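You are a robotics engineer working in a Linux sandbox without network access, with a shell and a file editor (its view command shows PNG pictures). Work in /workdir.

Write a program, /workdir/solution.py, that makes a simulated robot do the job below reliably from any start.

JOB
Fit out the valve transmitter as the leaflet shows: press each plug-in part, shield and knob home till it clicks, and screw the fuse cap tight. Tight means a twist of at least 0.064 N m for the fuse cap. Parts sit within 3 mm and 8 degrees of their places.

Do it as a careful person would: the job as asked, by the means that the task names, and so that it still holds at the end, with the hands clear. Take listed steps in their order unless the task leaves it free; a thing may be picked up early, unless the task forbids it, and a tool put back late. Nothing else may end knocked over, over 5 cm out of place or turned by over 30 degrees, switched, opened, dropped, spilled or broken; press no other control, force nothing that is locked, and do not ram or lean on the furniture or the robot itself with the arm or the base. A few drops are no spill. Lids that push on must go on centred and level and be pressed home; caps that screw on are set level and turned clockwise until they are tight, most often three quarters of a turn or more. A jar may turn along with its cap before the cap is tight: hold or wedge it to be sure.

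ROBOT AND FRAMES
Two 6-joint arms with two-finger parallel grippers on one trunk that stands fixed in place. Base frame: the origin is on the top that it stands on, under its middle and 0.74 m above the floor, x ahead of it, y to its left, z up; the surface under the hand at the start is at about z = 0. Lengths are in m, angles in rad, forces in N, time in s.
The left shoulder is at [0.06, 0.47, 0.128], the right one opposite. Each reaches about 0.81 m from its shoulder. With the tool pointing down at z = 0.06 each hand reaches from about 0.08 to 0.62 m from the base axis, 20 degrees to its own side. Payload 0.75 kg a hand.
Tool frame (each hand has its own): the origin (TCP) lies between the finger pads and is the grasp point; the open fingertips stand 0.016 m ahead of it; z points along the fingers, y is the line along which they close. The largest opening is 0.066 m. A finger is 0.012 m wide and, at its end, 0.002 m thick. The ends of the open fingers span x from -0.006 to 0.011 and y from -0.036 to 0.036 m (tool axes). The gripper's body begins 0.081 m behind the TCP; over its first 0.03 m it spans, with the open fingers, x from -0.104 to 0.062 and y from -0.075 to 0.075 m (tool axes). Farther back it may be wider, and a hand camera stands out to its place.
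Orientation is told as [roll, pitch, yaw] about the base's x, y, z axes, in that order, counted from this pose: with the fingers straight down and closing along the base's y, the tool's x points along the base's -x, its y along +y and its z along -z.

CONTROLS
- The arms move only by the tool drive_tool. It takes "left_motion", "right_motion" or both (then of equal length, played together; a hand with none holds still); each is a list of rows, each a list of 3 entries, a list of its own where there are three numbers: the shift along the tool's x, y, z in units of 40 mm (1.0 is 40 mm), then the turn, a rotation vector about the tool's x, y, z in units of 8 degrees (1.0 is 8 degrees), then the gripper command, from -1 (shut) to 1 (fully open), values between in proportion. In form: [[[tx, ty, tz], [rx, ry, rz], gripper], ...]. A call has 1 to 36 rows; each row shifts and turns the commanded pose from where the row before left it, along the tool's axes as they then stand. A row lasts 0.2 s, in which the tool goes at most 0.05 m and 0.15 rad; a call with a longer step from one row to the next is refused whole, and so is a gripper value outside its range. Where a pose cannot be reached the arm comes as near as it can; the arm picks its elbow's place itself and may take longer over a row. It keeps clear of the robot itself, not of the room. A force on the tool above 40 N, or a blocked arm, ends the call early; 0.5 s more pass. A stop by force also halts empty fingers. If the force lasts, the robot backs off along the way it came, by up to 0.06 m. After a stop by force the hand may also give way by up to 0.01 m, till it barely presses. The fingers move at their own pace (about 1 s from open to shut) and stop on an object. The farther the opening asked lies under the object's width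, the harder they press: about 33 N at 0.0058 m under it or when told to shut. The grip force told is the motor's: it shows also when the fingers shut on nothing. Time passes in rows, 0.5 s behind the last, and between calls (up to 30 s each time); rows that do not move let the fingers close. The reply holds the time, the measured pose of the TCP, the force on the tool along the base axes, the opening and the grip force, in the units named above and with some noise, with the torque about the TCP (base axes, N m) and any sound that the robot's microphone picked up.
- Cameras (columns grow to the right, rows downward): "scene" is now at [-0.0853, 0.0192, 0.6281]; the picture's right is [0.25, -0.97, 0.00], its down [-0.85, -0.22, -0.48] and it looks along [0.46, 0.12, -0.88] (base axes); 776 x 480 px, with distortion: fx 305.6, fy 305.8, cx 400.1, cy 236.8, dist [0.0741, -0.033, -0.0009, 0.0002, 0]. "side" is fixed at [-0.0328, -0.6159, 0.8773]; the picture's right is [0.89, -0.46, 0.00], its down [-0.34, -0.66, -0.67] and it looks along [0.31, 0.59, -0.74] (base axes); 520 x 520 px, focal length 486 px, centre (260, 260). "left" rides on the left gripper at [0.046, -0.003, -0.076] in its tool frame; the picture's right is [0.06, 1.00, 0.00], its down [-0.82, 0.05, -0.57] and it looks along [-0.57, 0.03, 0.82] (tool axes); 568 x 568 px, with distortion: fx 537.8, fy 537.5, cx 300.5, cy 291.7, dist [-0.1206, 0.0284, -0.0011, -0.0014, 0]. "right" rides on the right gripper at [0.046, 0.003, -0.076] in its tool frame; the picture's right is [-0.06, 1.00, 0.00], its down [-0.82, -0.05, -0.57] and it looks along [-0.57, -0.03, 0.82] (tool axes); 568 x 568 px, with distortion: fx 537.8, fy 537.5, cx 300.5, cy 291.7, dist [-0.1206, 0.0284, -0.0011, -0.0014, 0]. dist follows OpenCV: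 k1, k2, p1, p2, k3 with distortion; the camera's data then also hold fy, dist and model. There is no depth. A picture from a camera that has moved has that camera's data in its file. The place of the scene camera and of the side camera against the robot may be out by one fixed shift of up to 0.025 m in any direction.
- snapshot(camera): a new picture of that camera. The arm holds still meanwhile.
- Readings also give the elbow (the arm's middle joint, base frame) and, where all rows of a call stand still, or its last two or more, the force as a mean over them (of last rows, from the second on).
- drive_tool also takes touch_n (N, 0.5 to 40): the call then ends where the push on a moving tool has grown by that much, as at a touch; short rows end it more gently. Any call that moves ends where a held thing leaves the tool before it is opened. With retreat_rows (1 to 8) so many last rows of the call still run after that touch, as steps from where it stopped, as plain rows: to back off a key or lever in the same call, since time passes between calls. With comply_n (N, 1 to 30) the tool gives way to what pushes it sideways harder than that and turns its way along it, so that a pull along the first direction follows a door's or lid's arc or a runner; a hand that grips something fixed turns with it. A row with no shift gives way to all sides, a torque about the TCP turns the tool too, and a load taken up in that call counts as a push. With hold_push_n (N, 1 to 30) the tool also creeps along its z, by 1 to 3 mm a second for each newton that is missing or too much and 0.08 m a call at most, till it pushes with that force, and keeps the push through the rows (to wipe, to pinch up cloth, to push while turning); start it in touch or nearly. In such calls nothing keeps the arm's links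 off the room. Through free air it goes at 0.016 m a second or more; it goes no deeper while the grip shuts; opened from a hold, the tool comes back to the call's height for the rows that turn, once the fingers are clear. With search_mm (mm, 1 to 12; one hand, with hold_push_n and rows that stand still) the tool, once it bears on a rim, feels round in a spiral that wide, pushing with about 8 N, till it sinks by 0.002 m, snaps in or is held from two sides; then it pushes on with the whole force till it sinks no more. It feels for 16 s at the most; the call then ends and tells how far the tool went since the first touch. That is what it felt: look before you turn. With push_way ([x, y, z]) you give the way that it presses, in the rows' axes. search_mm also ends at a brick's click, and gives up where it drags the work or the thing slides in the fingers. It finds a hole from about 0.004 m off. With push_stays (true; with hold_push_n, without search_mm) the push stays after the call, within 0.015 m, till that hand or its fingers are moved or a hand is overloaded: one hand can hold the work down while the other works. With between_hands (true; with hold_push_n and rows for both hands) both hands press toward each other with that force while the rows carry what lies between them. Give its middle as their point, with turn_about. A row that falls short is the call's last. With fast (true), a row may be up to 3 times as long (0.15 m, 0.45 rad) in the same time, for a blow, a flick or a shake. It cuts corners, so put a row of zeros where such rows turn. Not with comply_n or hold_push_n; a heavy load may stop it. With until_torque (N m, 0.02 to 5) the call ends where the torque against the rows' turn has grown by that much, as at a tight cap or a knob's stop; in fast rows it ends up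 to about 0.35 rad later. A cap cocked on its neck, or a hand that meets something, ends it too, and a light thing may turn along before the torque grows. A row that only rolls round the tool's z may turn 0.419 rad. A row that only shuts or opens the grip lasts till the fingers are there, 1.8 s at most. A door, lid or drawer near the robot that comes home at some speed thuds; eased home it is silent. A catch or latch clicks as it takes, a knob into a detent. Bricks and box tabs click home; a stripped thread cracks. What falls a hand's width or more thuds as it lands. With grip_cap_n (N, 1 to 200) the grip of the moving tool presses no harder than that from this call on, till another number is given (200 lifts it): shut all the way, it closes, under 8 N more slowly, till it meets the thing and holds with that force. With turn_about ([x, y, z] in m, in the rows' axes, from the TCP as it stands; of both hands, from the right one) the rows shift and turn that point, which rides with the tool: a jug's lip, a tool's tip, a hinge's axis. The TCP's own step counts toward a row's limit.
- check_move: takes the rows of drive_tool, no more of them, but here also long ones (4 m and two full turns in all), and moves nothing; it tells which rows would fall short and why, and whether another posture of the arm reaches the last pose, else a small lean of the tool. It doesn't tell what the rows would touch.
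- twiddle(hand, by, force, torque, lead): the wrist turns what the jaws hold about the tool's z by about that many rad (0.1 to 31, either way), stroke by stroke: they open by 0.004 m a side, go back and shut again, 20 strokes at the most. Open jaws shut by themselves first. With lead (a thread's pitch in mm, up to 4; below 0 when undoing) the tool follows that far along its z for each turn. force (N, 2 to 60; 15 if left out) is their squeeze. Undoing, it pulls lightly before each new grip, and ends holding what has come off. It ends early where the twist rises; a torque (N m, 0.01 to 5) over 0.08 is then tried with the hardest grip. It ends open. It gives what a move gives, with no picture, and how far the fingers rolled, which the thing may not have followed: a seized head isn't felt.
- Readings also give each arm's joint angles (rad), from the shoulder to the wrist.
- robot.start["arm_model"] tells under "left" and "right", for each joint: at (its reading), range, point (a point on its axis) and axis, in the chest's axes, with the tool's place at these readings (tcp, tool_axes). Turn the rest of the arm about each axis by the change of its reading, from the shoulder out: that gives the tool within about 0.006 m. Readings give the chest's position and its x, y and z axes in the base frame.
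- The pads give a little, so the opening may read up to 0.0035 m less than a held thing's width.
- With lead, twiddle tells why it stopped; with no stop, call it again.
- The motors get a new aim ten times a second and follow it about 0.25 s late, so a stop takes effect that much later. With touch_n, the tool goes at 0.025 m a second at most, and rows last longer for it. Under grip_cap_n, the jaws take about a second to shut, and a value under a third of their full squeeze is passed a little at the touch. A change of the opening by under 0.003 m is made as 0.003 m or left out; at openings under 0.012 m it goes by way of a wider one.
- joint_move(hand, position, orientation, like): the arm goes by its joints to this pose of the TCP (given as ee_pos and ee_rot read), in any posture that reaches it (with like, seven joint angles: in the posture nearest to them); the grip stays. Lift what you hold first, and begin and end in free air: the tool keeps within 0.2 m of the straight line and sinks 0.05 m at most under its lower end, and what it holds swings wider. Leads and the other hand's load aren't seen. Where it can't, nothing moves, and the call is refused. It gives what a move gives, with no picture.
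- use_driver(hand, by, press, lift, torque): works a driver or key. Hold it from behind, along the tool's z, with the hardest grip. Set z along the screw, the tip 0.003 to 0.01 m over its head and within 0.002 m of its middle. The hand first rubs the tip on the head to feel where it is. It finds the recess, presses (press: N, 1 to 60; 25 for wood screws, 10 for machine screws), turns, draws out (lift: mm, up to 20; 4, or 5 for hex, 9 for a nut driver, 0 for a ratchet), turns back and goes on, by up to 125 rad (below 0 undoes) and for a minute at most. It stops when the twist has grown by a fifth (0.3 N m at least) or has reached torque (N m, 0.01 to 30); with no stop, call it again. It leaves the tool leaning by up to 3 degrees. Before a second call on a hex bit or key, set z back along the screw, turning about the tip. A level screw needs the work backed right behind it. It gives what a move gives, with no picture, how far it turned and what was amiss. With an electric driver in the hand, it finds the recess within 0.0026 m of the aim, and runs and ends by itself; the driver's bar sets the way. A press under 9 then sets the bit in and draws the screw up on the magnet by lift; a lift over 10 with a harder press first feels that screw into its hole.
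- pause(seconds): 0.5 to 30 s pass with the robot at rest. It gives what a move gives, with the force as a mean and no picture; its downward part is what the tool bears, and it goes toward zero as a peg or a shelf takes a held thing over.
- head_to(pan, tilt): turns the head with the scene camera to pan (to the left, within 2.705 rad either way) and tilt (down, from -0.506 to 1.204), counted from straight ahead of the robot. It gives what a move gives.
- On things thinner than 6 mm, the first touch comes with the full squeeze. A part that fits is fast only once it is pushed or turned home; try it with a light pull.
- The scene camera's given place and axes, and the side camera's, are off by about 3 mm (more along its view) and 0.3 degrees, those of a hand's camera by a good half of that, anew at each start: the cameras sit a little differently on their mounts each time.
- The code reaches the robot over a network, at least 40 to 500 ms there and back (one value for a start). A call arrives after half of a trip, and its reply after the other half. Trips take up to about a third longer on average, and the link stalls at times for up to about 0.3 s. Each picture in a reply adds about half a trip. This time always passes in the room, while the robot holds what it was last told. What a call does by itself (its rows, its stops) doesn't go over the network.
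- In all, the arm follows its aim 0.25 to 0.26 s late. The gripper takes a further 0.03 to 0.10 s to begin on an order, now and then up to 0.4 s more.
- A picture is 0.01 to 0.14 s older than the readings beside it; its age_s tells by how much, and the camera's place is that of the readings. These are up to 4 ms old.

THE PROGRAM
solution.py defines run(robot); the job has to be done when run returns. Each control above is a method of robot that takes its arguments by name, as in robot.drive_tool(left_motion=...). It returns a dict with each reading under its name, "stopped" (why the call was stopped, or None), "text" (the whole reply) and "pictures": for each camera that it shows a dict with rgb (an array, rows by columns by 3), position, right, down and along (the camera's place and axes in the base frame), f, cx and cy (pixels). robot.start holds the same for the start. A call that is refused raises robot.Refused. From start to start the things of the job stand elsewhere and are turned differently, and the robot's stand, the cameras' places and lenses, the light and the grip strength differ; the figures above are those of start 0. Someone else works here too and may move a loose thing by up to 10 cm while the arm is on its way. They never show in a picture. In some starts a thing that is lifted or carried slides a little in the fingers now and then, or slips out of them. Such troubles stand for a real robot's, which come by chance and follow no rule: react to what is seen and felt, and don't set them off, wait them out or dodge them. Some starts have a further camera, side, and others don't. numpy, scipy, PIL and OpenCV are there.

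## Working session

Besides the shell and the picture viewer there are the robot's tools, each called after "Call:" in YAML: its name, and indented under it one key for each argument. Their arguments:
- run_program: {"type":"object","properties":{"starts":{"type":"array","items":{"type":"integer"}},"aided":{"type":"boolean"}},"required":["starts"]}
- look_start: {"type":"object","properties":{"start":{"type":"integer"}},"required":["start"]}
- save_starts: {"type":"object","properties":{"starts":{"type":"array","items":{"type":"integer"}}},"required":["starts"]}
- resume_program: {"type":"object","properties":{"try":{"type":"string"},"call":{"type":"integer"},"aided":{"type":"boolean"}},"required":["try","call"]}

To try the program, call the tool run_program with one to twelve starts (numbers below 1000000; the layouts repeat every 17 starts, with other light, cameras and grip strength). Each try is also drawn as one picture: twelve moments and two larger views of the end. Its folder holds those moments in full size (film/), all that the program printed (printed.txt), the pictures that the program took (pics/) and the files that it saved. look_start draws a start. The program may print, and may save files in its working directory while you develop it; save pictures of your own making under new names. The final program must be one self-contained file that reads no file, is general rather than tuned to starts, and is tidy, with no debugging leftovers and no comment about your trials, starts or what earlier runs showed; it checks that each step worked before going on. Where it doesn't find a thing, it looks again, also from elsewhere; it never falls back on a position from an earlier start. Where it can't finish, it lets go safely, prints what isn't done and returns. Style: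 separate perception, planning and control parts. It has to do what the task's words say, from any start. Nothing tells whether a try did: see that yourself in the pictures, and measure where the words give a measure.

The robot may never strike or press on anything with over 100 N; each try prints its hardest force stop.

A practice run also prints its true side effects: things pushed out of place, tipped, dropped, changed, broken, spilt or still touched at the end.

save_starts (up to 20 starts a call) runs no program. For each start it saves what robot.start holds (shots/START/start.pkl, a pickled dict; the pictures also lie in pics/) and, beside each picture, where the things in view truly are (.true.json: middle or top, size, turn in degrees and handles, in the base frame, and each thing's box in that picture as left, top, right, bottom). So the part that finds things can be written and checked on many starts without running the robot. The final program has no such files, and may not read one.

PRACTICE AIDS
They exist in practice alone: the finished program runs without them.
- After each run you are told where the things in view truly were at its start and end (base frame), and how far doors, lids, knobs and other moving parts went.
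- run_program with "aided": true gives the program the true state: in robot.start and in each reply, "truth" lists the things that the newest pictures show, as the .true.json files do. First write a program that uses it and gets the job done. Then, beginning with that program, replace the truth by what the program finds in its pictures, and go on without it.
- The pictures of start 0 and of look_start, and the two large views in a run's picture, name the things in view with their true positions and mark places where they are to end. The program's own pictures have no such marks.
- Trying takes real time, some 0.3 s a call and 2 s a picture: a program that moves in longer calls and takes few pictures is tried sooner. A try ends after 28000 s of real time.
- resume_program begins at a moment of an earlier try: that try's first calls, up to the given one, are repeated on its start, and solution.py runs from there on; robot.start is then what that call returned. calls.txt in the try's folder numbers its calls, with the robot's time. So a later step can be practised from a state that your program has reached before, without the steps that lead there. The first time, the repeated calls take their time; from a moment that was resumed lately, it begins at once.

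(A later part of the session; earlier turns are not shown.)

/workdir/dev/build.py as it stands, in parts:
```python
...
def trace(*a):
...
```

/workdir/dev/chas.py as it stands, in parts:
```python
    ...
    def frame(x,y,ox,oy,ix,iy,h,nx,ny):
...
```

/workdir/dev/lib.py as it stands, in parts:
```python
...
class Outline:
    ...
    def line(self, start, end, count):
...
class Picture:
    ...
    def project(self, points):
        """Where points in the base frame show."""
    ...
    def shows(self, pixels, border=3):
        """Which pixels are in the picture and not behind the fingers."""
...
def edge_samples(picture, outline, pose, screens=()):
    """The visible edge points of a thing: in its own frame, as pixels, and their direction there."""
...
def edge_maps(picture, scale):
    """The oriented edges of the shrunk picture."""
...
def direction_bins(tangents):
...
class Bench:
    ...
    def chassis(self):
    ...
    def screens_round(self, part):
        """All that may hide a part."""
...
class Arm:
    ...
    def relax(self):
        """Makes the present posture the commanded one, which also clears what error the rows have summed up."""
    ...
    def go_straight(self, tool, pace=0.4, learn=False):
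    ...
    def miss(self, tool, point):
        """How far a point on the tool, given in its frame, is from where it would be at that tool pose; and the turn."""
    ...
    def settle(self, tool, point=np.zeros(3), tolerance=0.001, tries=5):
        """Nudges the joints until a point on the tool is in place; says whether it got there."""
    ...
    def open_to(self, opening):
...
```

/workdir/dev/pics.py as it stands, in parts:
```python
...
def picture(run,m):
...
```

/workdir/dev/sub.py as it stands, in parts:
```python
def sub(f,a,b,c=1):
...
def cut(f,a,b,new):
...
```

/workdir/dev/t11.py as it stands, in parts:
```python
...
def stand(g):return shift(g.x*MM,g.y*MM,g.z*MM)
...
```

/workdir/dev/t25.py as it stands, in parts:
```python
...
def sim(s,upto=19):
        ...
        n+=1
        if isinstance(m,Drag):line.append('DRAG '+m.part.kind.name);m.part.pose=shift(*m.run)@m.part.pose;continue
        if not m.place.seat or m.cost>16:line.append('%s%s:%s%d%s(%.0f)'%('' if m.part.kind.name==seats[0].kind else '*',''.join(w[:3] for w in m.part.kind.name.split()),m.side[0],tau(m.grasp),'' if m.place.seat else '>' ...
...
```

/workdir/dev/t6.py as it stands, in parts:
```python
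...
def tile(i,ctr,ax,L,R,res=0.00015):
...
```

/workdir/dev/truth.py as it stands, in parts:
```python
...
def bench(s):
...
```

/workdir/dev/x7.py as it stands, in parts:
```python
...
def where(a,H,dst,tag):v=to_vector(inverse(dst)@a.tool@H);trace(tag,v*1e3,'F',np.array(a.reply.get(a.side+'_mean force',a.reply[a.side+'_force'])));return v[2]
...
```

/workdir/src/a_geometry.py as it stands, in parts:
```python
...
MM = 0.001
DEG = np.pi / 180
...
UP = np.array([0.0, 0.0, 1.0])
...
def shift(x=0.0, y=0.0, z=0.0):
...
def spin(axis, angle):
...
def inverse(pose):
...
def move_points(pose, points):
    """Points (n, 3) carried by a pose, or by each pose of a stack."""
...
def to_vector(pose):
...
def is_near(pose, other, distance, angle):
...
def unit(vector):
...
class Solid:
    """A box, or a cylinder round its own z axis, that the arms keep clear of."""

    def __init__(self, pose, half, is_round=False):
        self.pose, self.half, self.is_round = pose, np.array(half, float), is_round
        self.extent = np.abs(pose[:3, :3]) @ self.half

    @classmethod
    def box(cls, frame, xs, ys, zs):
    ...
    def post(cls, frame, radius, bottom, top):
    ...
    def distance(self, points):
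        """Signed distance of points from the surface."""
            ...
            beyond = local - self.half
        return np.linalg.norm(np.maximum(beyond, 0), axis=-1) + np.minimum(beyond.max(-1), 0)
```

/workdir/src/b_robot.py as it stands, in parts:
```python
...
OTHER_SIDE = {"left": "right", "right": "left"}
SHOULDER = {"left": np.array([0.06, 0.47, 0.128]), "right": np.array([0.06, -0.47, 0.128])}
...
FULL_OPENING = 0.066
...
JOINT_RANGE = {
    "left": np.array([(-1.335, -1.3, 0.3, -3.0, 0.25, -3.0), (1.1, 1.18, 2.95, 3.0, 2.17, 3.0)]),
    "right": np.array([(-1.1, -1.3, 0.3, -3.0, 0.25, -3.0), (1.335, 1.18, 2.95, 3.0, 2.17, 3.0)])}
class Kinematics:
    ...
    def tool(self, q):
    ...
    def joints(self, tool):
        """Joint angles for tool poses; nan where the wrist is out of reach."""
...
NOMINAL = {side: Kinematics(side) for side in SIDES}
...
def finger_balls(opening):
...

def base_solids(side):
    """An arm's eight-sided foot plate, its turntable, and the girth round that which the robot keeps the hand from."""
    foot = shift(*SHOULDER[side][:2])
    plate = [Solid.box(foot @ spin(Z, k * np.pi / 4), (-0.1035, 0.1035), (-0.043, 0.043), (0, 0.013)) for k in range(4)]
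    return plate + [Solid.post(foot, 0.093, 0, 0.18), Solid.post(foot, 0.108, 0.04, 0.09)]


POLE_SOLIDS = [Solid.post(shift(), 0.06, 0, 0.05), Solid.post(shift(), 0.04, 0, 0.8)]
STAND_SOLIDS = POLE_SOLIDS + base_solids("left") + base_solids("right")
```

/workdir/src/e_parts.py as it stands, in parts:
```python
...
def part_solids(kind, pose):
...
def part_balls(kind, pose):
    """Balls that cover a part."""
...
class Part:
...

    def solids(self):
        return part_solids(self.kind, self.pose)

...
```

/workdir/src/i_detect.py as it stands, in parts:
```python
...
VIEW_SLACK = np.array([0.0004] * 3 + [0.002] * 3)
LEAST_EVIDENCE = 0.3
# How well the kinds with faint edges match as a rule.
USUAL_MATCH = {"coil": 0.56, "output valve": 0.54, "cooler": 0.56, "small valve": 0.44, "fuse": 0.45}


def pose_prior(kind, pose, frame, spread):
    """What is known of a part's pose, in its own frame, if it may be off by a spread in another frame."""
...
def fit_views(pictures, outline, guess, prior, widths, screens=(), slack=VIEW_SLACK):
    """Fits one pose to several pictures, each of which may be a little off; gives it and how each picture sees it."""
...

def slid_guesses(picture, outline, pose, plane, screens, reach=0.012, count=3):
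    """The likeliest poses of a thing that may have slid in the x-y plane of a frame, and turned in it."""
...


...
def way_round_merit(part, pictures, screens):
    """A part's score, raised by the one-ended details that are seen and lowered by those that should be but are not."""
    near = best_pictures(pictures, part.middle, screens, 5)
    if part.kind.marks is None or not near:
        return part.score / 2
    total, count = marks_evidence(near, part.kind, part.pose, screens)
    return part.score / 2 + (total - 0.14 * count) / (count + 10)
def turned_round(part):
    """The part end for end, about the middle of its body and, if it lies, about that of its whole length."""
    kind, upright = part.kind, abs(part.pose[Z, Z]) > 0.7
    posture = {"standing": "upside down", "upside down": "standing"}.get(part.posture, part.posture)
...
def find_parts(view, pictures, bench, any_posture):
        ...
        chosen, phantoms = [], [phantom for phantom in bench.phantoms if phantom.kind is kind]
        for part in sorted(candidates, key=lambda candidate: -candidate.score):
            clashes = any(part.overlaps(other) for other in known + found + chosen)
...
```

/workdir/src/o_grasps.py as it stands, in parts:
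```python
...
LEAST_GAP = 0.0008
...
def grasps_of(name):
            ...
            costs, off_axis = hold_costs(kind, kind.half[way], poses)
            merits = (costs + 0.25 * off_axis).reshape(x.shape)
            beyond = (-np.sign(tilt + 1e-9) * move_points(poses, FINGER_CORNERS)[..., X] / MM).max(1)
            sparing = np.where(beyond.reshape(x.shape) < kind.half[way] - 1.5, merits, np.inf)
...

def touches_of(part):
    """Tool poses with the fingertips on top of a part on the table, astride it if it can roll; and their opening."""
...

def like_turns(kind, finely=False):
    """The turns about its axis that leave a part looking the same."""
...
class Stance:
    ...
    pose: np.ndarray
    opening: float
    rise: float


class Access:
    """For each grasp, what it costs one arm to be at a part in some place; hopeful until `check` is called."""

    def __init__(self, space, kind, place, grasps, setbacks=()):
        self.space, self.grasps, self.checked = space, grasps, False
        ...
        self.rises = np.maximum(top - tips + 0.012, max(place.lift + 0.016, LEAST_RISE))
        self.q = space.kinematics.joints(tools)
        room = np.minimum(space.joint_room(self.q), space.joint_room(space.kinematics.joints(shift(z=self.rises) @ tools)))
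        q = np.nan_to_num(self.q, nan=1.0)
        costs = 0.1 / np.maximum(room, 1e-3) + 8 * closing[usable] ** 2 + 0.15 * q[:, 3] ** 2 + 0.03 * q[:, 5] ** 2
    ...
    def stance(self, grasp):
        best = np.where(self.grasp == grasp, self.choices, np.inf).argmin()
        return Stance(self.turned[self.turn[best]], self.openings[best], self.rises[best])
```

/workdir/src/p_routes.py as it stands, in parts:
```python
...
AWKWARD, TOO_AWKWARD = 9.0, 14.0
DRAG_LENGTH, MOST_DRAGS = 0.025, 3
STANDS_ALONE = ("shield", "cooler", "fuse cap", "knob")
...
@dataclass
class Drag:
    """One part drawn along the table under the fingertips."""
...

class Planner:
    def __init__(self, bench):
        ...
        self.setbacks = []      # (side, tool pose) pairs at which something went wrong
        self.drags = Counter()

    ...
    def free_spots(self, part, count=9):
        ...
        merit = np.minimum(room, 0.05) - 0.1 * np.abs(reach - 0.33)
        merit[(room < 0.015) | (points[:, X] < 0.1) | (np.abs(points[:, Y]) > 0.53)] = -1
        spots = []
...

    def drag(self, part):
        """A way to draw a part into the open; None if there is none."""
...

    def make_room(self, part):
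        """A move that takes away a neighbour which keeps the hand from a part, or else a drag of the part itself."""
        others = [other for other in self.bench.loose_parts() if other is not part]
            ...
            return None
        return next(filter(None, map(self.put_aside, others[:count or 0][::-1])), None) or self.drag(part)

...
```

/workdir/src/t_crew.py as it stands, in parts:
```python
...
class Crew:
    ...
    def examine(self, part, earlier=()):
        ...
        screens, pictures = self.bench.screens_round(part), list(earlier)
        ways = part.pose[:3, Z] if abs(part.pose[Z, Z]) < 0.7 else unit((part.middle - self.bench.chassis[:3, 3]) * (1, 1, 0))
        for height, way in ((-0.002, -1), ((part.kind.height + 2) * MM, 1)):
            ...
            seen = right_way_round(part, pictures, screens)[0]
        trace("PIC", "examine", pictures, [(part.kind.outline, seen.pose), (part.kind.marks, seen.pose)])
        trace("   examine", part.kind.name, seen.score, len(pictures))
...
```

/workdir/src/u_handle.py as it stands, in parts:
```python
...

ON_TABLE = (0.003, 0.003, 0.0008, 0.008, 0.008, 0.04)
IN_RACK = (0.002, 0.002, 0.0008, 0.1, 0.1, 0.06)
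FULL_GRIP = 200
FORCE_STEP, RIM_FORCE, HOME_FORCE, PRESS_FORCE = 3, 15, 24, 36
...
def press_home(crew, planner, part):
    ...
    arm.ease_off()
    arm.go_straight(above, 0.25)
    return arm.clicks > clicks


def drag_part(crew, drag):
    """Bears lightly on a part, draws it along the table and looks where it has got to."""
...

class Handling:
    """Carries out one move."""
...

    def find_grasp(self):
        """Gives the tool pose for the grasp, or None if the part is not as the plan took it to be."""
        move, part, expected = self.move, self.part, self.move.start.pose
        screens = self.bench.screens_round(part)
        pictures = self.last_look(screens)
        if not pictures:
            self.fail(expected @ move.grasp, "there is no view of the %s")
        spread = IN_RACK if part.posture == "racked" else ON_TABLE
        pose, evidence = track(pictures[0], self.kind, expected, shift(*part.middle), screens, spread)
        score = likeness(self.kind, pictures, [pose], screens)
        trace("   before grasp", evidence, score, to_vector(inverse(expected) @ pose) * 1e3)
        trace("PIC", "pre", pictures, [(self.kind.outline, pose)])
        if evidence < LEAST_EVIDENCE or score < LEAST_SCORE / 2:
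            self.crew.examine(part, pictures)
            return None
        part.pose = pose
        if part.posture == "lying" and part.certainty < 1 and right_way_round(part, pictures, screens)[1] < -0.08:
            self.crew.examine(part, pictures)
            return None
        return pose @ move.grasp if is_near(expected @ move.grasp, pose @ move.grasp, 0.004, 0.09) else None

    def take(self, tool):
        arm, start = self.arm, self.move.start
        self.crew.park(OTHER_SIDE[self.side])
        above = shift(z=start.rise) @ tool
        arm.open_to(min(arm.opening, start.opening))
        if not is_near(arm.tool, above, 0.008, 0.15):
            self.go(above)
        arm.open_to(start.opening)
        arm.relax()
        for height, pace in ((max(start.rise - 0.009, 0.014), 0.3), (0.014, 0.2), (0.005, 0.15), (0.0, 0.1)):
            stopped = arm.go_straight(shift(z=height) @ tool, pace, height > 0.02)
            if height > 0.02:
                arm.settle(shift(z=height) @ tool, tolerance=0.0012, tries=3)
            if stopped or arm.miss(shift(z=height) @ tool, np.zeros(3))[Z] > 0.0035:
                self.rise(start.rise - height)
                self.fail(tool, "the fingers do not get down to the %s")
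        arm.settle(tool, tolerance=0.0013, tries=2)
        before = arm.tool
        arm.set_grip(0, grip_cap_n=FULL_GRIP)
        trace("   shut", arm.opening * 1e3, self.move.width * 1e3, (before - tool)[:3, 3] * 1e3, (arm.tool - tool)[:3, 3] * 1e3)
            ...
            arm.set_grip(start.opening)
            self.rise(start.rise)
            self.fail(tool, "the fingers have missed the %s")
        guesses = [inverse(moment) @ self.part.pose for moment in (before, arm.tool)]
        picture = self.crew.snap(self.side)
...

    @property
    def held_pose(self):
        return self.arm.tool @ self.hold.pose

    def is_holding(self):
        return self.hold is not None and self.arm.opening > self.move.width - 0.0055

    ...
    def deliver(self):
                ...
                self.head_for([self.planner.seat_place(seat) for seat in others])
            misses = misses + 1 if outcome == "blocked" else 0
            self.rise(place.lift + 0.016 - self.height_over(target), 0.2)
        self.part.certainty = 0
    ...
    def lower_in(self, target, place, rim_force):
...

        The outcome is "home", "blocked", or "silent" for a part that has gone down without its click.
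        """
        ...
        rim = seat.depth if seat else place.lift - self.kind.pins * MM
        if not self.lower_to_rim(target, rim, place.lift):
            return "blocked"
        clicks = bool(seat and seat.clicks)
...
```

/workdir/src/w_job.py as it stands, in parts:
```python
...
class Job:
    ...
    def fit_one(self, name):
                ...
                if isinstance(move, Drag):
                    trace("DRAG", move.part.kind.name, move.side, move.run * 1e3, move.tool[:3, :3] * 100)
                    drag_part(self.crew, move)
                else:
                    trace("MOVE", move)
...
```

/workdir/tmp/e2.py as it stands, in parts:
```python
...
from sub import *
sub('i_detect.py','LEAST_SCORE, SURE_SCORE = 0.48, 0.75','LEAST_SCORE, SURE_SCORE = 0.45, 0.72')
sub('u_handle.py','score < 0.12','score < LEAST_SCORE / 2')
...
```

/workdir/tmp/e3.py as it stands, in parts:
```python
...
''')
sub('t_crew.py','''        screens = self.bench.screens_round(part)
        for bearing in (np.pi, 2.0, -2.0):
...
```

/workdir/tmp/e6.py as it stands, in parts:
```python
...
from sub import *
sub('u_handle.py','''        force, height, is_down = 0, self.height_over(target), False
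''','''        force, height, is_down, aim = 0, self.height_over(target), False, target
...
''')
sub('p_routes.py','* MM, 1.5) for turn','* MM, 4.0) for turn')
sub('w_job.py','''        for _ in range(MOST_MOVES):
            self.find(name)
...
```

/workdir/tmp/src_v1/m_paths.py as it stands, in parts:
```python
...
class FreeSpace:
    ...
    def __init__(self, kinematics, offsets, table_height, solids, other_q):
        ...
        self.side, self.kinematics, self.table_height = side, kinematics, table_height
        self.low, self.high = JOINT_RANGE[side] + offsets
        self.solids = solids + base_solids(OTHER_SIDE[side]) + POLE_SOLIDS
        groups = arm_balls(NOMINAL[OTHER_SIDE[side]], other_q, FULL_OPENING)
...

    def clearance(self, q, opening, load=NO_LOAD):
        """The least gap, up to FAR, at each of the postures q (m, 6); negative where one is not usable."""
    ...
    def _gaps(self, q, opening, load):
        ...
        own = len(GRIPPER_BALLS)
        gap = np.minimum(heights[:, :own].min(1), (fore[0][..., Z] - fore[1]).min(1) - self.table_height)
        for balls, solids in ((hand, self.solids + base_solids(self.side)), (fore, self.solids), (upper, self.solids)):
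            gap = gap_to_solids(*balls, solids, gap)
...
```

```bash
cd /workdir/dev && cat > e1.py <<'E'
from sub import *
# girth
sub('a_geometry.py','''    def __init__(self, pose, half, is_round=False):
        self.pose, self.half, self.is_round = pose, np.array(half, float), is_round
        self.extent = np.abs(pose[:3, :3]) @ self.half
''','''    def __init__(self, pose, half, is_round=False, padding=0.0):
        self.pose, self.half, self.is_round, self.padding = pose, np.array(half, float), is_round, padding
        self.extent = np.abs(pose[:3, :3]) @ self.half + padding
''')
sub('a_geometry.py','np.minimum(beyond.max(-1), 0)','np.minimum(beyond.max(-1), 0) - self.padding')
cut('b_robot.py','def base_solids','POLE_SOLIDS =','''def base_solids(side):
    """An arm's eight-sided foot plate and its turntable."""
    foot = shift(*SHOULDER[side][:2])
    plate = [Solid.box(foot @ spin(Z, k * np.pi / 4), (-0.1035, 0.1035), (-0.043, 0.043), (0, 0.013)) for k in range(4)]
    return plate + [Solid.post(foot, 0.093, 0, 0.18)]


def guard_solids(side):
    """The room round an arm's foot that the robot itself keeps the fingers out of, however wide they stand."""
    foot = shift(*SHOULDER[side][:2])
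    return [Solid(foot @ shift(z=0.057), (0.037, 0.027, 0), padding=0.0745), Solid.post(foot, 0.086, 0.09, 0.17)]


GUARDED_BALLS = np.r_[finger_balls(0), finger_balls(FULL_OPENING)]
''')
sub('m_paths.py','''        self.low, self.high = JOINT_RANGE[side] + offsets
''','''        self.offsets, (self.low, self.high) = offsets, JOINT_RANGE[side] + offsets
''')
sub('m_paths.py','''    def clearance(self''','''    def guard_gap(self, q):
        """How far the fingers are, by the robot's own reckoning, from where it does not let them go."""
        gaps, folded = np.full(len(q), FAR), np.flatnonzero(q[:, 2] > 1.7)
        tools = NOMINAL[self.side].tool(q[folded] - self.offsets)
        near = np.linalg.norm(tools[:, :2, 3] - SHOULDER[self.side][:2], axis=1) < 0.22
        centres = move_points(tools[near], GUARDED_BALLS[:, :3])
        gaps[folded[near]] = gap_to_solids(centres, GUARDED_BALLS[:, 3], guard_solids(self.side), gaps[folded[near]])
        return gaps

    def clearance(self''')
sub('m_paths.py','''        gap = np.minimum(heights[:, :own].min(1), (fore[0][..., Z] - fore[1]).min(1) - self.table_height)
''','''        gap = np.min([heights[:, :own].min(1), (fore[0][..., Z] - fore[1]).min(1) - self.table_height, self.guard_gap(q)], 0)
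''')
sub('o_grasps.py','''    opening: float
    rise: float

''','''    opening: float
    rise: float
    way: np.ndarray     # the shift for each unit of height: straight up, unless that leads too near the arm's foot

    def raised(self, tool, height=None):
        return shift(*self.way * (self.rise if height is None else height)) @ tool

''')
sub('o_grasps.py','''        self.q = space.kinematics.joints(tools)
        room = np.minimum(space.joint_room(self.q), space.joint_room(space.kinematics.joints(shift(z=self.rises) @ tools)))
''','''        outward, level = (tools[:, :3, 3] - SHOULDER[space.side]) * (1, 1, 0), unit(np.cross(tools[:, :3, Y], UP))
        lean = np.clip((0.17 - np.linalg.norm(outward, axis=1)) / 0.05, 0, 0.8) * (level * unit(outward)).sum(1)
        self.ways = UP + lean[:, None] * level
        self.q = space.kinematics.joints(tools)
        above = space.kinematics.joints(shift(*self.ways.T * self.rises) @ tools)
        room = np.minimum(space.joint_room(self.q), space.joint_room(above))
        if lean.any():
            room = np.minimum(room, 12 * np.minimum(space.guard_gap(above), space.guard_gap((self.q + above) / 2)))
''')
sub('o_grasps.py','self.openings[best], self.rises[best])','self.openings[best], self.rises[best], self.ways[best])')
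# knob flange
sub('o_grasps.py','''            merits = (costs + 0.25 * off_axis).reshape(x.shape)
''','''            for ledge in part_solids(kind, np.eye(4))[1:]:
                costs[ledge.distance(move_points(poses, FINGER_CORNERS + (0, width / 2 * MM, 0))).min(1) < 0.004] = np.inf
            merits = (costs + 0.25 * off_axis).reshape(x.shape)
''')
# nudge
cut('o_grasps.py','def touches_of','def like_turns','''def touches_of(part, way):
    """Tool poses with the shut fingertips beside a part, to push it along a level direction; and how badly each suits."""
    heights = np.array([0.4, 0.55, 0.7, 0.8, 0.9])
    rays = part.middle * np.c_[np.ones((5, 2)), 2 * heights][:, None] - np.arange(0, 0.08, 0.0005)[:, None] * way
    apart = np.min([solid.distance(rays) for solid in part.solids()], axis=0)
    spots = np.concatenate([rays[range(5), (apart > gap).argmax(1)] for gap in (0.0035, 0.005, 0.008)])
    turns = spin(Z, np.arctan2(way[Y], way[X]) + np.arange(12) * np.pi / 6)
    frames = shift(*spots.T)[:, None, None] @ turns[:, None] @ spin(X, np.arange(-30, 31, 15) * DEG)
    tools = (frames[..., None, :, :] @ fingertip_poses()[0]).reshape(-1, 4, 4)
    return tools, np.repeat(np.tile(4 * heights, 3), len(tools) // 15) + tools[:, Z, Z] - np.abs(tools[:, :3, Y] @ way)


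''')
sub('p_routes.py','DRAG_LENGTH, MOST_DRAGS = 0.025, 3','NUDGE_LENGTH, MOST_NUDGES = 0.028, 4')
cut('p_routes.py','class Drag','class Planner','''class Nudge:
    """One part pushed along the table by the shut fingertips."""
    part: Part
    side: str
    tool: np.ndarray
    run: np.ndarray


''')
sub('p_routes.py','self.drags = Counter()','self.nudges = Counter()')
cut('p_routes.py','    def drag(self','    def make_room','''    def nudge(self, part):
        """A way to push a part into the open; None if there is none."""
        self.nudges[part.kind.name] += 1
        if part.posture == "racked" or self.nudges[part.kind.name] > MOST_NUDGES:
            return None
        runs = NUDGE_LENGTH * spin(Z, np.arange(16) * np.pi / 8)[:, :3, X]
        balls, solids = part_balls(part.kind, part.pose), self.bench.solids([part]) + STAND_SOLIDS
        now, soon, then = (gap_to_solids(balls[:, :3] + share * runs[:, None], balls[:, 3], solids, np.ones(16))
                           for share in (0, 0.3, 1))
        for choice in [index for index in np.argsort(-soon - then) if soon[index] > now[index] - 0.001][:7]:
            run, (tools, costs), options = runs[choice], touches_of(part, unit(runs[choice])), []
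            for before, after in zip(self.spaces(), self.spaces([part])):
                gaps = np.full(len(tools), 0.004)
                for space, step in ((before, 0 * run), (after, run), (before, 0.03 * UP), (after, run + 0.03 * UP)):
                    left = np.flatnonzero(gaps > LEAST_GAP)
                    q = space.kinematics.joints(shift(*step) @ tools[left])
                    gaps[left] = np.min([gaps[left], space.clearance(q, 0.0), space.joint_room(q) / 12], axis=0)
                options += [(costs[index] - 400 * gaps[index], before.side, index) for index in np.flatnonzero(gaps > LEAST_GAP)]
            if options:
                _, side, index = min(options)
                return Nudge(part, side, tools[index], run)
        return None

''')
sub('p_routes.py','or else a drag of the part itself','or else a nudge of the part itself')
sub('p_routes.py','or self.drag(part)','or self.nudge(part)')
sub('p_routes.py','(room < 0.015) | (points','(room < 0.015) | (reach < 0.2) | (points')
cut('u_handle.py','def drag_part','class Handling','''def nudge_part(crew, nudge):
    """Pushes a part along the table and looks where it has got to."""
    arm = crew.arms[nudge.side]
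    crew.park(OTHER_SIDE[nudge.side])
    arm.open_to(0.0)
    crew.travel(nudge.side, arm.kinematics.joints(shift(z=0.03) @ nudge.tool))
    arm.relax()
    arm.go_straight(shift(z=0.01) @ nudge.tool, 0.2, True)
    arm.settle(shift(z=0.01) @ nudge.tool, tries=3)
    for step in (0 * nudge.run, nudge.run):
        if arm.go_straight(shift(*step) @ nudge.tool, 0.11):
            break
        trace("   nudge", arm.miss(nudge.tool, np.zeros(3)) * 1e3, np.array(arm.reply[nudge.side + "_force"]))
    arm.go_straight(shift(z=0.03) @ arm.tool, 0.2)
    nudge.part.pose = shift(*0.7 * nudge.run) @ nudge.part.pose
    crew.examine(nudge.part)


''')
sub('w_job.py','''Drag):
                    trace("DRAG", move.part.kind.name, move.side, move.run * 1e3, move.tool[:3, :3] * 100)
                    drag_part(''','''Nudge):
                    trace("DRAG", move.part.kind.name, move.side, move.run * 1e3, move.tool[:3] * 100)
                    nudge_part(''')
# take
cut('u_handle.py','    def find_grasp','        arm.settle(tool, tolerance=0.0013','''    def find_grasp(self):
        """Gives the tool pose for the grasp, or None if the part is not as the plan took it to be."""
        move, part, expected = self.move, self.part, self.move.start.pose
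        screens, part.pose = self.bench.screens_round(part), expected
        pictures = self.last_look(screens)
        if not pictures:
            self.fail(expected @ move.grasp, "there is no view of the %s")
        pose, evidence = track(pictures[0], part, screens)
        score = likeness(self.kind, pictures, [pose], screens)
        trace("   before grasp", evidence, score, to_vector(inverse(expected) @ pose) * 1e3)
        trace("PIC", "pre", pictures, [(self.kind.outline, pose)])
        is_clear = evidence > LEAST_EVIDENCE and score > LEAST_SCORE / 2
        if is_clear:
            part.pose = pose if part.posture == "racked" else slid_to(part, pose)
        if is_clear and part.posture == "lying" and part.certainty < 1:
            is_clear = right_way_round(part, pictures, screens)[1] > -0.08
        if not is_clear:
            self.crew.examine(part, pictures)
            if part not in self.bench.parts:
                return None
            pose = pose if is_near(pose, part.pose, 0.0025, 0.05) else part.pose
        return pose @ move.grasp if is_near(expected @ move.grasp, pose @ move.grasp, 0.004, 0.09) else None

    def take(self, tool):
        arm, start = self.arm, self.move.start
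        self.crew.park(OTHER_SIDE[self.side])
        above = start.raised(tool)
        arm.open_to(min(arm.opening, start.opening))
        try:
            if not is_near(arm.tool, above, 0.008, 0.15):
                self.go(above)
        except Trouble:
            self.fail(tool, "there is no way to the %s")
        arm.open_to(start.opening)
        arm.relax()
        for height, pace in ((max(start.rise - 0.009, 0.014), 0.3), (0.014, 0.2), (0.005, 0.15), (0.0, 0.1)):
            station = start.raised(tool, height)
            stopped = arm.go_straight(station, pace, height > 0.02)
            if height > 0.02:
                arm.settle(station, tolerance=0.0012, tries=3)
            if stopped or arm.miss(station, np.zeros(3))[Z] > 0.0035:
                arm.go_straight(above, 0.3)
                self.fail(tool, "the fingers do not get down to the %s")
''')
sub('u_handle.py','''            self.rise(start.rise)
            self.fail(tool, "the fingers have missed''','''            arm.go_straight(above, 0.3)
            self.fail(tool, "the fingers have missed''')
sub('u_handle.py','inverse(moment) @ self.part.pose for','inverse(self.move.grasp @ inverse(tool) @ moment) for')
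sub('u_handle.py','''        arm.go_straight(above, 0.25)
        self.check_hold()''','''        if start.way[:2].any():
            self.rise(0.006, 0.15)
        arm.go_straight(above, 0.25)
        self.check_hold()''')
sub('u_handle.py','''ON_TABLE = (0.003, 0.003, 0.0008, 0.008, 0.008, 0.04)
IN_RACK = (0.002, 0.002, 0.0008, 0.1, 0.1, 0.06)
''','')
sub('u_handle.py','''            misses = misses + 1 if outcome == "blocked" else 0
''','''            misses = {"blocked": misses + 1, "stopped short": misses + 3, "silent": 0}[outcome]
''')
sub('u_handle.py','''        The outcome is "home", "blocked", or "silent" for a part that has gone down without its click.''','''        The outcome is "home", "stopped short" of the rim, "blocked" at it, or "silent": down, but without its click.''')
sub('u_handle.py','''place.lift):
            return "blocked"''','''place.lift):
            return "stopped short"''')
# perception
sub('i_detect.py','LEAST_EVIDENCE = 0.3\n','''LEAST_EVIDENCE = 0.3
# How far a part may be from where it was last seen: shifts and turns in the base frame.
ON_TABLE = (0.003, 0.003, 0.0008, 0.008, 0.008, 0.04)
IN_RACK = (0.002, 0.002, 0.0008, 0.1, 0.1, 0.06)
''')
cut('i_detect.py','def slid_guesses','# ====','''def slid_to(part, pose):
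    """Where a part comes by sliding and turning on the table, as near to a pose as that goes."""
    middle = shift(*part.middle)
    change = to_vector(inverse(middle) @ pose @ inverse(part.pose) @ middle)
    return middle @ shift(*change[:2]) @ spin(Z, change[5]) @ inverse(middle) @ part.pose


def slid_guesses(picture, part, screens, reach=0.012, count=3):
    """The likeliest poses of a part that may have slid and turned on the table."""
    maps, middle = edge_maps(picture, 3), shift(*part.middle)
    steps = np.arange(-reach, reach + 1e-6, 0.001)
    slides = np.stack(np.meshgrid(steps, steps, 0), -1).reshape(-1, 3)
    guesses = []
    for turn in [0] if part.kind.is_round and part.is_upright else np.arange(-32, 33, 4) * DEG:
        guess = middle @ spin(Z, turn) @ inverse(middle) @ part.pose
        points, _, tangents = edge_samples(picture, part.kind.outline, guess, screens)
        pixels = picture.project(move_points(guess, points) + slides[:, None])
        cells = (np.clip(pixels, 0, picture.size - 3) / 3).astype(int)
        found = np.where(picture.shows(pixels), maps[direction_bins(tangents), cells[..., 1], cells[..., 0]], 0.15)
        scores = found.sum(1) / (len(points) + 20)
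        guesses.append((scores.max(), shift(*slides[scores.argmax()]) @ guess))
    return [guess for _, guess in sorted(guesses, key=lambda pair: -pair[0])[:count]]


def track(picture, part, screens):
    """Measures a part near where it is expected, unless it has clearly slid; gives its pose and edge evidence."""
    kind, middle, results = part.kind, shift(*part.middle), []
    for index, guess in enumerate([part.pose] + slid_guesses(picture, part, screens)):
        prior = pose_prior(kind, guess, middle, IN_RACK if part.posture == "racked" else ON_TABLE)
        widths = (2, 1.4, 1) if index else (4, 3, 2, 1.4, 1)
        seen = fit_views([picture], kind.outline, guess, prior, widths, screens)[1][0]
        evidence = mean_evidence(picture, kind.outline, seen, screens)
        results.append((evidence - 0.06 * bool(index), seen, evidence))
    trace("   track", np.array([r[2] for r in results]) * 100, [to_vector(inverse(middle) @ r[1] @ inverse(part.pose) @ middle)[[0, 1, 5]] * (1e3, 1e3, 57) for r in results])
    return max(results, key=lambda result: result[0])[1:]


def relocate(part, pictures, screens):
    """A part as it best matches close pictures, in which it may be some way from where it was thought to be."""
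    guesses = [part.pose] + [slid_to(part, track(picture, part, screens)[0]) for picture in pictures]
    return max((appraise(replace(part, pose=guess), pictures, screens) for guess in guesses), key=lambda seen: seen.score)


''')
sub('e_parts.py','''    def solids(self):
        return part_solids''','''    @property
    def is_upright(self):
        return abs(self.pose[Z, Z]) > 0.7

    def solids(self):
        return part_solids''')
sub('i_detect.py','kind, upright = part.kind, abs(part.pose[Z, Z]) > 0.7','kind, upright = part.kind, part.is_upright')
sub('i_detect.py','''    near = best_pictures(pictures, part.middle, screens, 5)
    if part.kind.marks is None or not near:
        return part.score / 2
''','''    near = best_pictures(pictures, part.middle, screens, 5)
    if part.kind.marks is None or not near:
        return part.score / 2 - 0.1 * (part.posture == "upside down")
''')
sub('i_detect.py','key=lambda candidate: -candidate.score):','key=lambda candidate: 0.1 * (candidate.posture != postures[0]) - candidate.score):')
cut('t_crew.py','        ways = part.pose','        trace("PIC", "examine"','''        ways = unit((part.middle - self.bench.chassis[:3, 3]) * (1, 1, 0)) if part.is_upright else part.pose[:3, Z]
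        for height, way in ((-0.002, -1), ((part.kind.height + 2) * MM, 1)):
            end = part.middle if part.is_upright else (part.pose @ (0, 0, height, 1))[:3]
            direction = unit(way * ways + (0.8 if part.kind.name == "shield" else 2) * UP)
            pictures += self.look_closely(end, direction, screens)
        seen = relocate(part, pictures, screens)
        if part.posture != "racked" and (part.posture != "standing" or part.kind.lies):
            seen = right_way_round(seen, pictures, screens)[0]
''')
sub('/workdir/dev/t25.py',"Drag):line.append('DRAG '+m.part.kind.name);m.part.pose=shift(*m.run)","Nudge):line.append('DRAG '+m.part.kind.name+str((m.run*1e3).round())+str(((m.tool@(0,0,.016,1))[:3]*1e3).round()));m.part.pose=shift(*m.run*.6)")
E
python e1.py && cd .. && export OMP_NUM_THREADS=1 OPENBLAS_NUM_THREADS=1 && python dev/build.py && cd dev && (python t25.py 4 5 > ../tmp/o1.txt 2>&1 & python t25.py 14 10 > ../tmp/o2.txt 2>&1; wait; cat ../tmp/o1.txt ../tmp/o2.txt)
```

```text
4 29 178s coi:l95>lyin(22) outval:l-115>lyin(21) smaval:r105>lyin(23) DRAG small valve[ -0. -28.   0.][ 287. -323.   23.] rel:l-110>lyin(26) redcry:r120>lyin(46) redcry:r40>rack(32) yelcry:r40>rack(31) blucry:r85>lyin(42) blucry:r40>rack(31)
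5 30 226s outval:l120>lyin(21) DRAG cooler[-26. -11.   0.][ 37. 353.   7.] DRAG cooler[-26. -11.   0.][ 22. 347.   7.] DRAG cooler[-28.   0.   0.][  8. 332.   7.] DRAG cooler[-26.  11.   0.][-11. 324.   7.] 
   FAIL cooler [([-46.0, 339.0, 9.0], [-342.0, 299.0], -20, np.float64(inf))]
   shi:r-80(16) rel:l80>lyin(30) redcry:r-80>lyin(44) redcry:r40>rack(32) yelcry:r100>lyin(42) yelcry:r40>rack(31) blucry:r95>lyin(41) blucry:r40>rack(31)
14 28 182s smaval:r-135>lyin(25) smaval:r-100>lyin(24) shi:r-115>lyin(24) rel:l100>lyin(26) redcry:r95>lyin(42) redcry:r40>rack(32) yelcry:r-60>rack(31) blucry:r90>lyin(41) blucry:r40>rack(31)
10 26 104s *smaval:r75>lyin(31) outval:l110>lyin(21) smaval:r120>lyin(21) shi:r115>lyin(21) rel:l45(16) redcry:r-60>rack(32) yelcry:r40>rack(30) blucry:r-60>rack(30)
```

```bash
cd /workdir && ls && wc -l src/* && ls dev | head -100 && cat dev/why.py && cat dev/t25.py
```

```text
dev
pics
runs
shots
solution.py
src
start0
tmp
   121 src/a_geometry.py
   131 src/b_robot.py
    99 src/c_outline.py
   103 src/d_chassis.py
   233 src/e_parts.py
   199 src/f_vision.py
   129 src/h_calibration.py
   328 src/i_detect.py
   110 src/j_hold.py
    82 src/k_bench.py
   164 src/m_paths.py
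   100 src/n_views.py
   177 src/o_grasps.py
   245 src/p_routes.py
   184 src/r_arm.py
   199 src/t_crew.py
   351 src/u_handle.py
    76 src/v_cap.py
   107 src/w_job.py
  3138 total
__pycache__
ba.py
build.py
cal1.py
chas.py
crop.py
data.py
e1.py
edge.py
errs.py
held.py
job.py
kin.py
lib.py
m.py
mont.py
pics.py
rec.py
sinks.py
state.py
sub.py
t1.py
t10.py
t11.py
t12.py
t13.py
t14.py
t15.py
t16.py
t17.py
t18.py
t19.py
t2.py
t20.py
t21.py
t22.py
t23.py
t24.py
t25.py
t26.py
t27.py
t28.py
t29.py
t3.py
t30.py
t31.py
t32.py
t33.py
t34.py
t35.py
t4.py
t40.py
t41.py
t42.py
t43.py
t44.py
t45.py
t46.py
t5.py
t6.py
t7.py
t8.py
t9.py
truth.py
v.py
why.py
x1.py
x10.py
x11.py
x12.py
x13.py
x2.py
x3.py
x4.py
x5.py
x6.py
x7.py
x8.py
x9.py
from t25 import *
def why(b,part,top=6):
    pl=Planner(b)
    for sp in pl.spaces([part]):
        a=Access(sp,part.kind,pl.present_place(part),grasps_of(part.kind.name));ok=np.isfinite(a.choices)
        print(sp.side,len(ok),ok.sum(),'best room',sp.joint_room(a.q).max())
        if not ok.any():continue
        idx=np.flatnonzero(ok);w=a.grasps.widths[a.grasp[idx]].max()+0.005
        g=np.min(sp.gaps(a.q[idx],w),0)
        for i in idx[np.argsort(-g)[:top]]:
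            q=a.q[i][None];up,fo,ha=arm_balls(sp.kinematics,q,w);T=sp.kinematics.tool(q[0])
            sol=sp.solids+base_solids(sp.side);d=np.array([(s.distance(ha[0][0])-ha[1]) for s in sol]);k,j=np.unravel_index(d.argmin(),d.shape);bulky=ha[1]>0.012
            print('  tau',tau(a.grasps.poses[a.grasp[i]]),'z',T[:3,2],'gaps',sp.gaps(q,w)[:,0]*1e3,'solid',k-len(sol),(sol[k].pose[:3,3]*1e3).round(),'ball',j,(d.min()*1e3).round(1),'self',(gap_between(ha[0][:,bulky],ha[1][bulky],*up)*1e3-15).round(1),'q',q[0].round(2))
if __name__=='__main__':
    b=load(int(sys.argv[1]));pt=np.array(sys.argv[2:4],float)*1e-3;p=min(b.parts,key=lambda p:np.linalg.norm(p.middle[:2]-pt));print(p.kind.name,p.posture,p.middle);why(b,p)
from truth import *
import sys,time,copy,os,lib
np.set_printoptions(precision=3,suppress=True,linewidth=200)
lib.trace=lambda *a:None
def load(s):
    f=f'/workdir/tmp/b{s}.pkl'
    if not os.path.exists(f):
        b,P=bench(s);c=b.calibration;pickle.dump((c.given_mounts,c.first_chassis,c.numbers,b.leaflet),open(f,'wb'))
    m,first,numbers,leaflet=pickle.load(open(f,'rb'));b=Bench();b.calibration=Calibration(m,first);b.calibration.adopt(numbers);b.leaflet=leaflet;b.surveyed=True
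    b.parts=[Part(KINDS[p[0]],*p[1:]) for p in pickle.load(open(f'/workdir/tmp/f{s}.pkl','rb'))]
    return b
def tau(g):return int(round(np.degrees(np.arctan2(g[2,0],-g[2,2]))))
def sim(s,upto=19):
    b=load(s);pl=Planner(b);seats=pl.open_seats;t0=time.time();line=[];n=0;tries=0
    while len(seats)>19-upto:
        m=pl.next_move();tries+=1
        if m is None or tries>7:
            ps=[p for p in b.loose_parts() if p.kind.name==seats[0].kind]
            line.append('\n   FAIL %s %s\n  '%(seats[0].kind,[((p.middle*1e3).round().tolist(),((p.middle-b.chassis[:3,3])*1e3).round().tolist()[:2],int(np.degrees(np.arctan2(p.pose[1,2],p.pose[0,2]))),round(pl.pick_cost(p),1)) for p in ps]))
            if ps:ps[0].pose,ps[0].posture,ps[0].seat=seats[0].pose(b.chassis),'fitted',seats[0]
            seats.pop(0);tries=0;continue
        n+=1
        if isinstance(m,Nudge):line.append('DRAG '+m.part.kind.name+str((m.run*1e3).round())+str(((m.tool@(0,0,.016,1))[:3]*1e3).round()));m.part.pose=shift(*m.run*.6)@m.part.pose;continue
        if not m.place.seat or m.cost>16:line.append('%s%s:%s%d%s(%.0f)'%('' if m.part.kind.name==seats[0].kind else '*',''.join(w[:3] for w in m.part.kind.name.split()),m.side[0],tau(m.grasp),'' if m.place.seat else '>'+m.place.posture[:4],m.cost))
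        m.part.pose,m.part.posture,m.part.seat=m.end.pose,m.place.posture,m.place.seat
        if m.place.seat:seats.remove(m.place.seat);tries=0
    print(s,n,'%.0fs'%(time.time()-t0),' '.join(line),flush=True);return b,pl
if __name__=='__main__':
    for s in map(int,sys.argv[1:]):sim(s)
```

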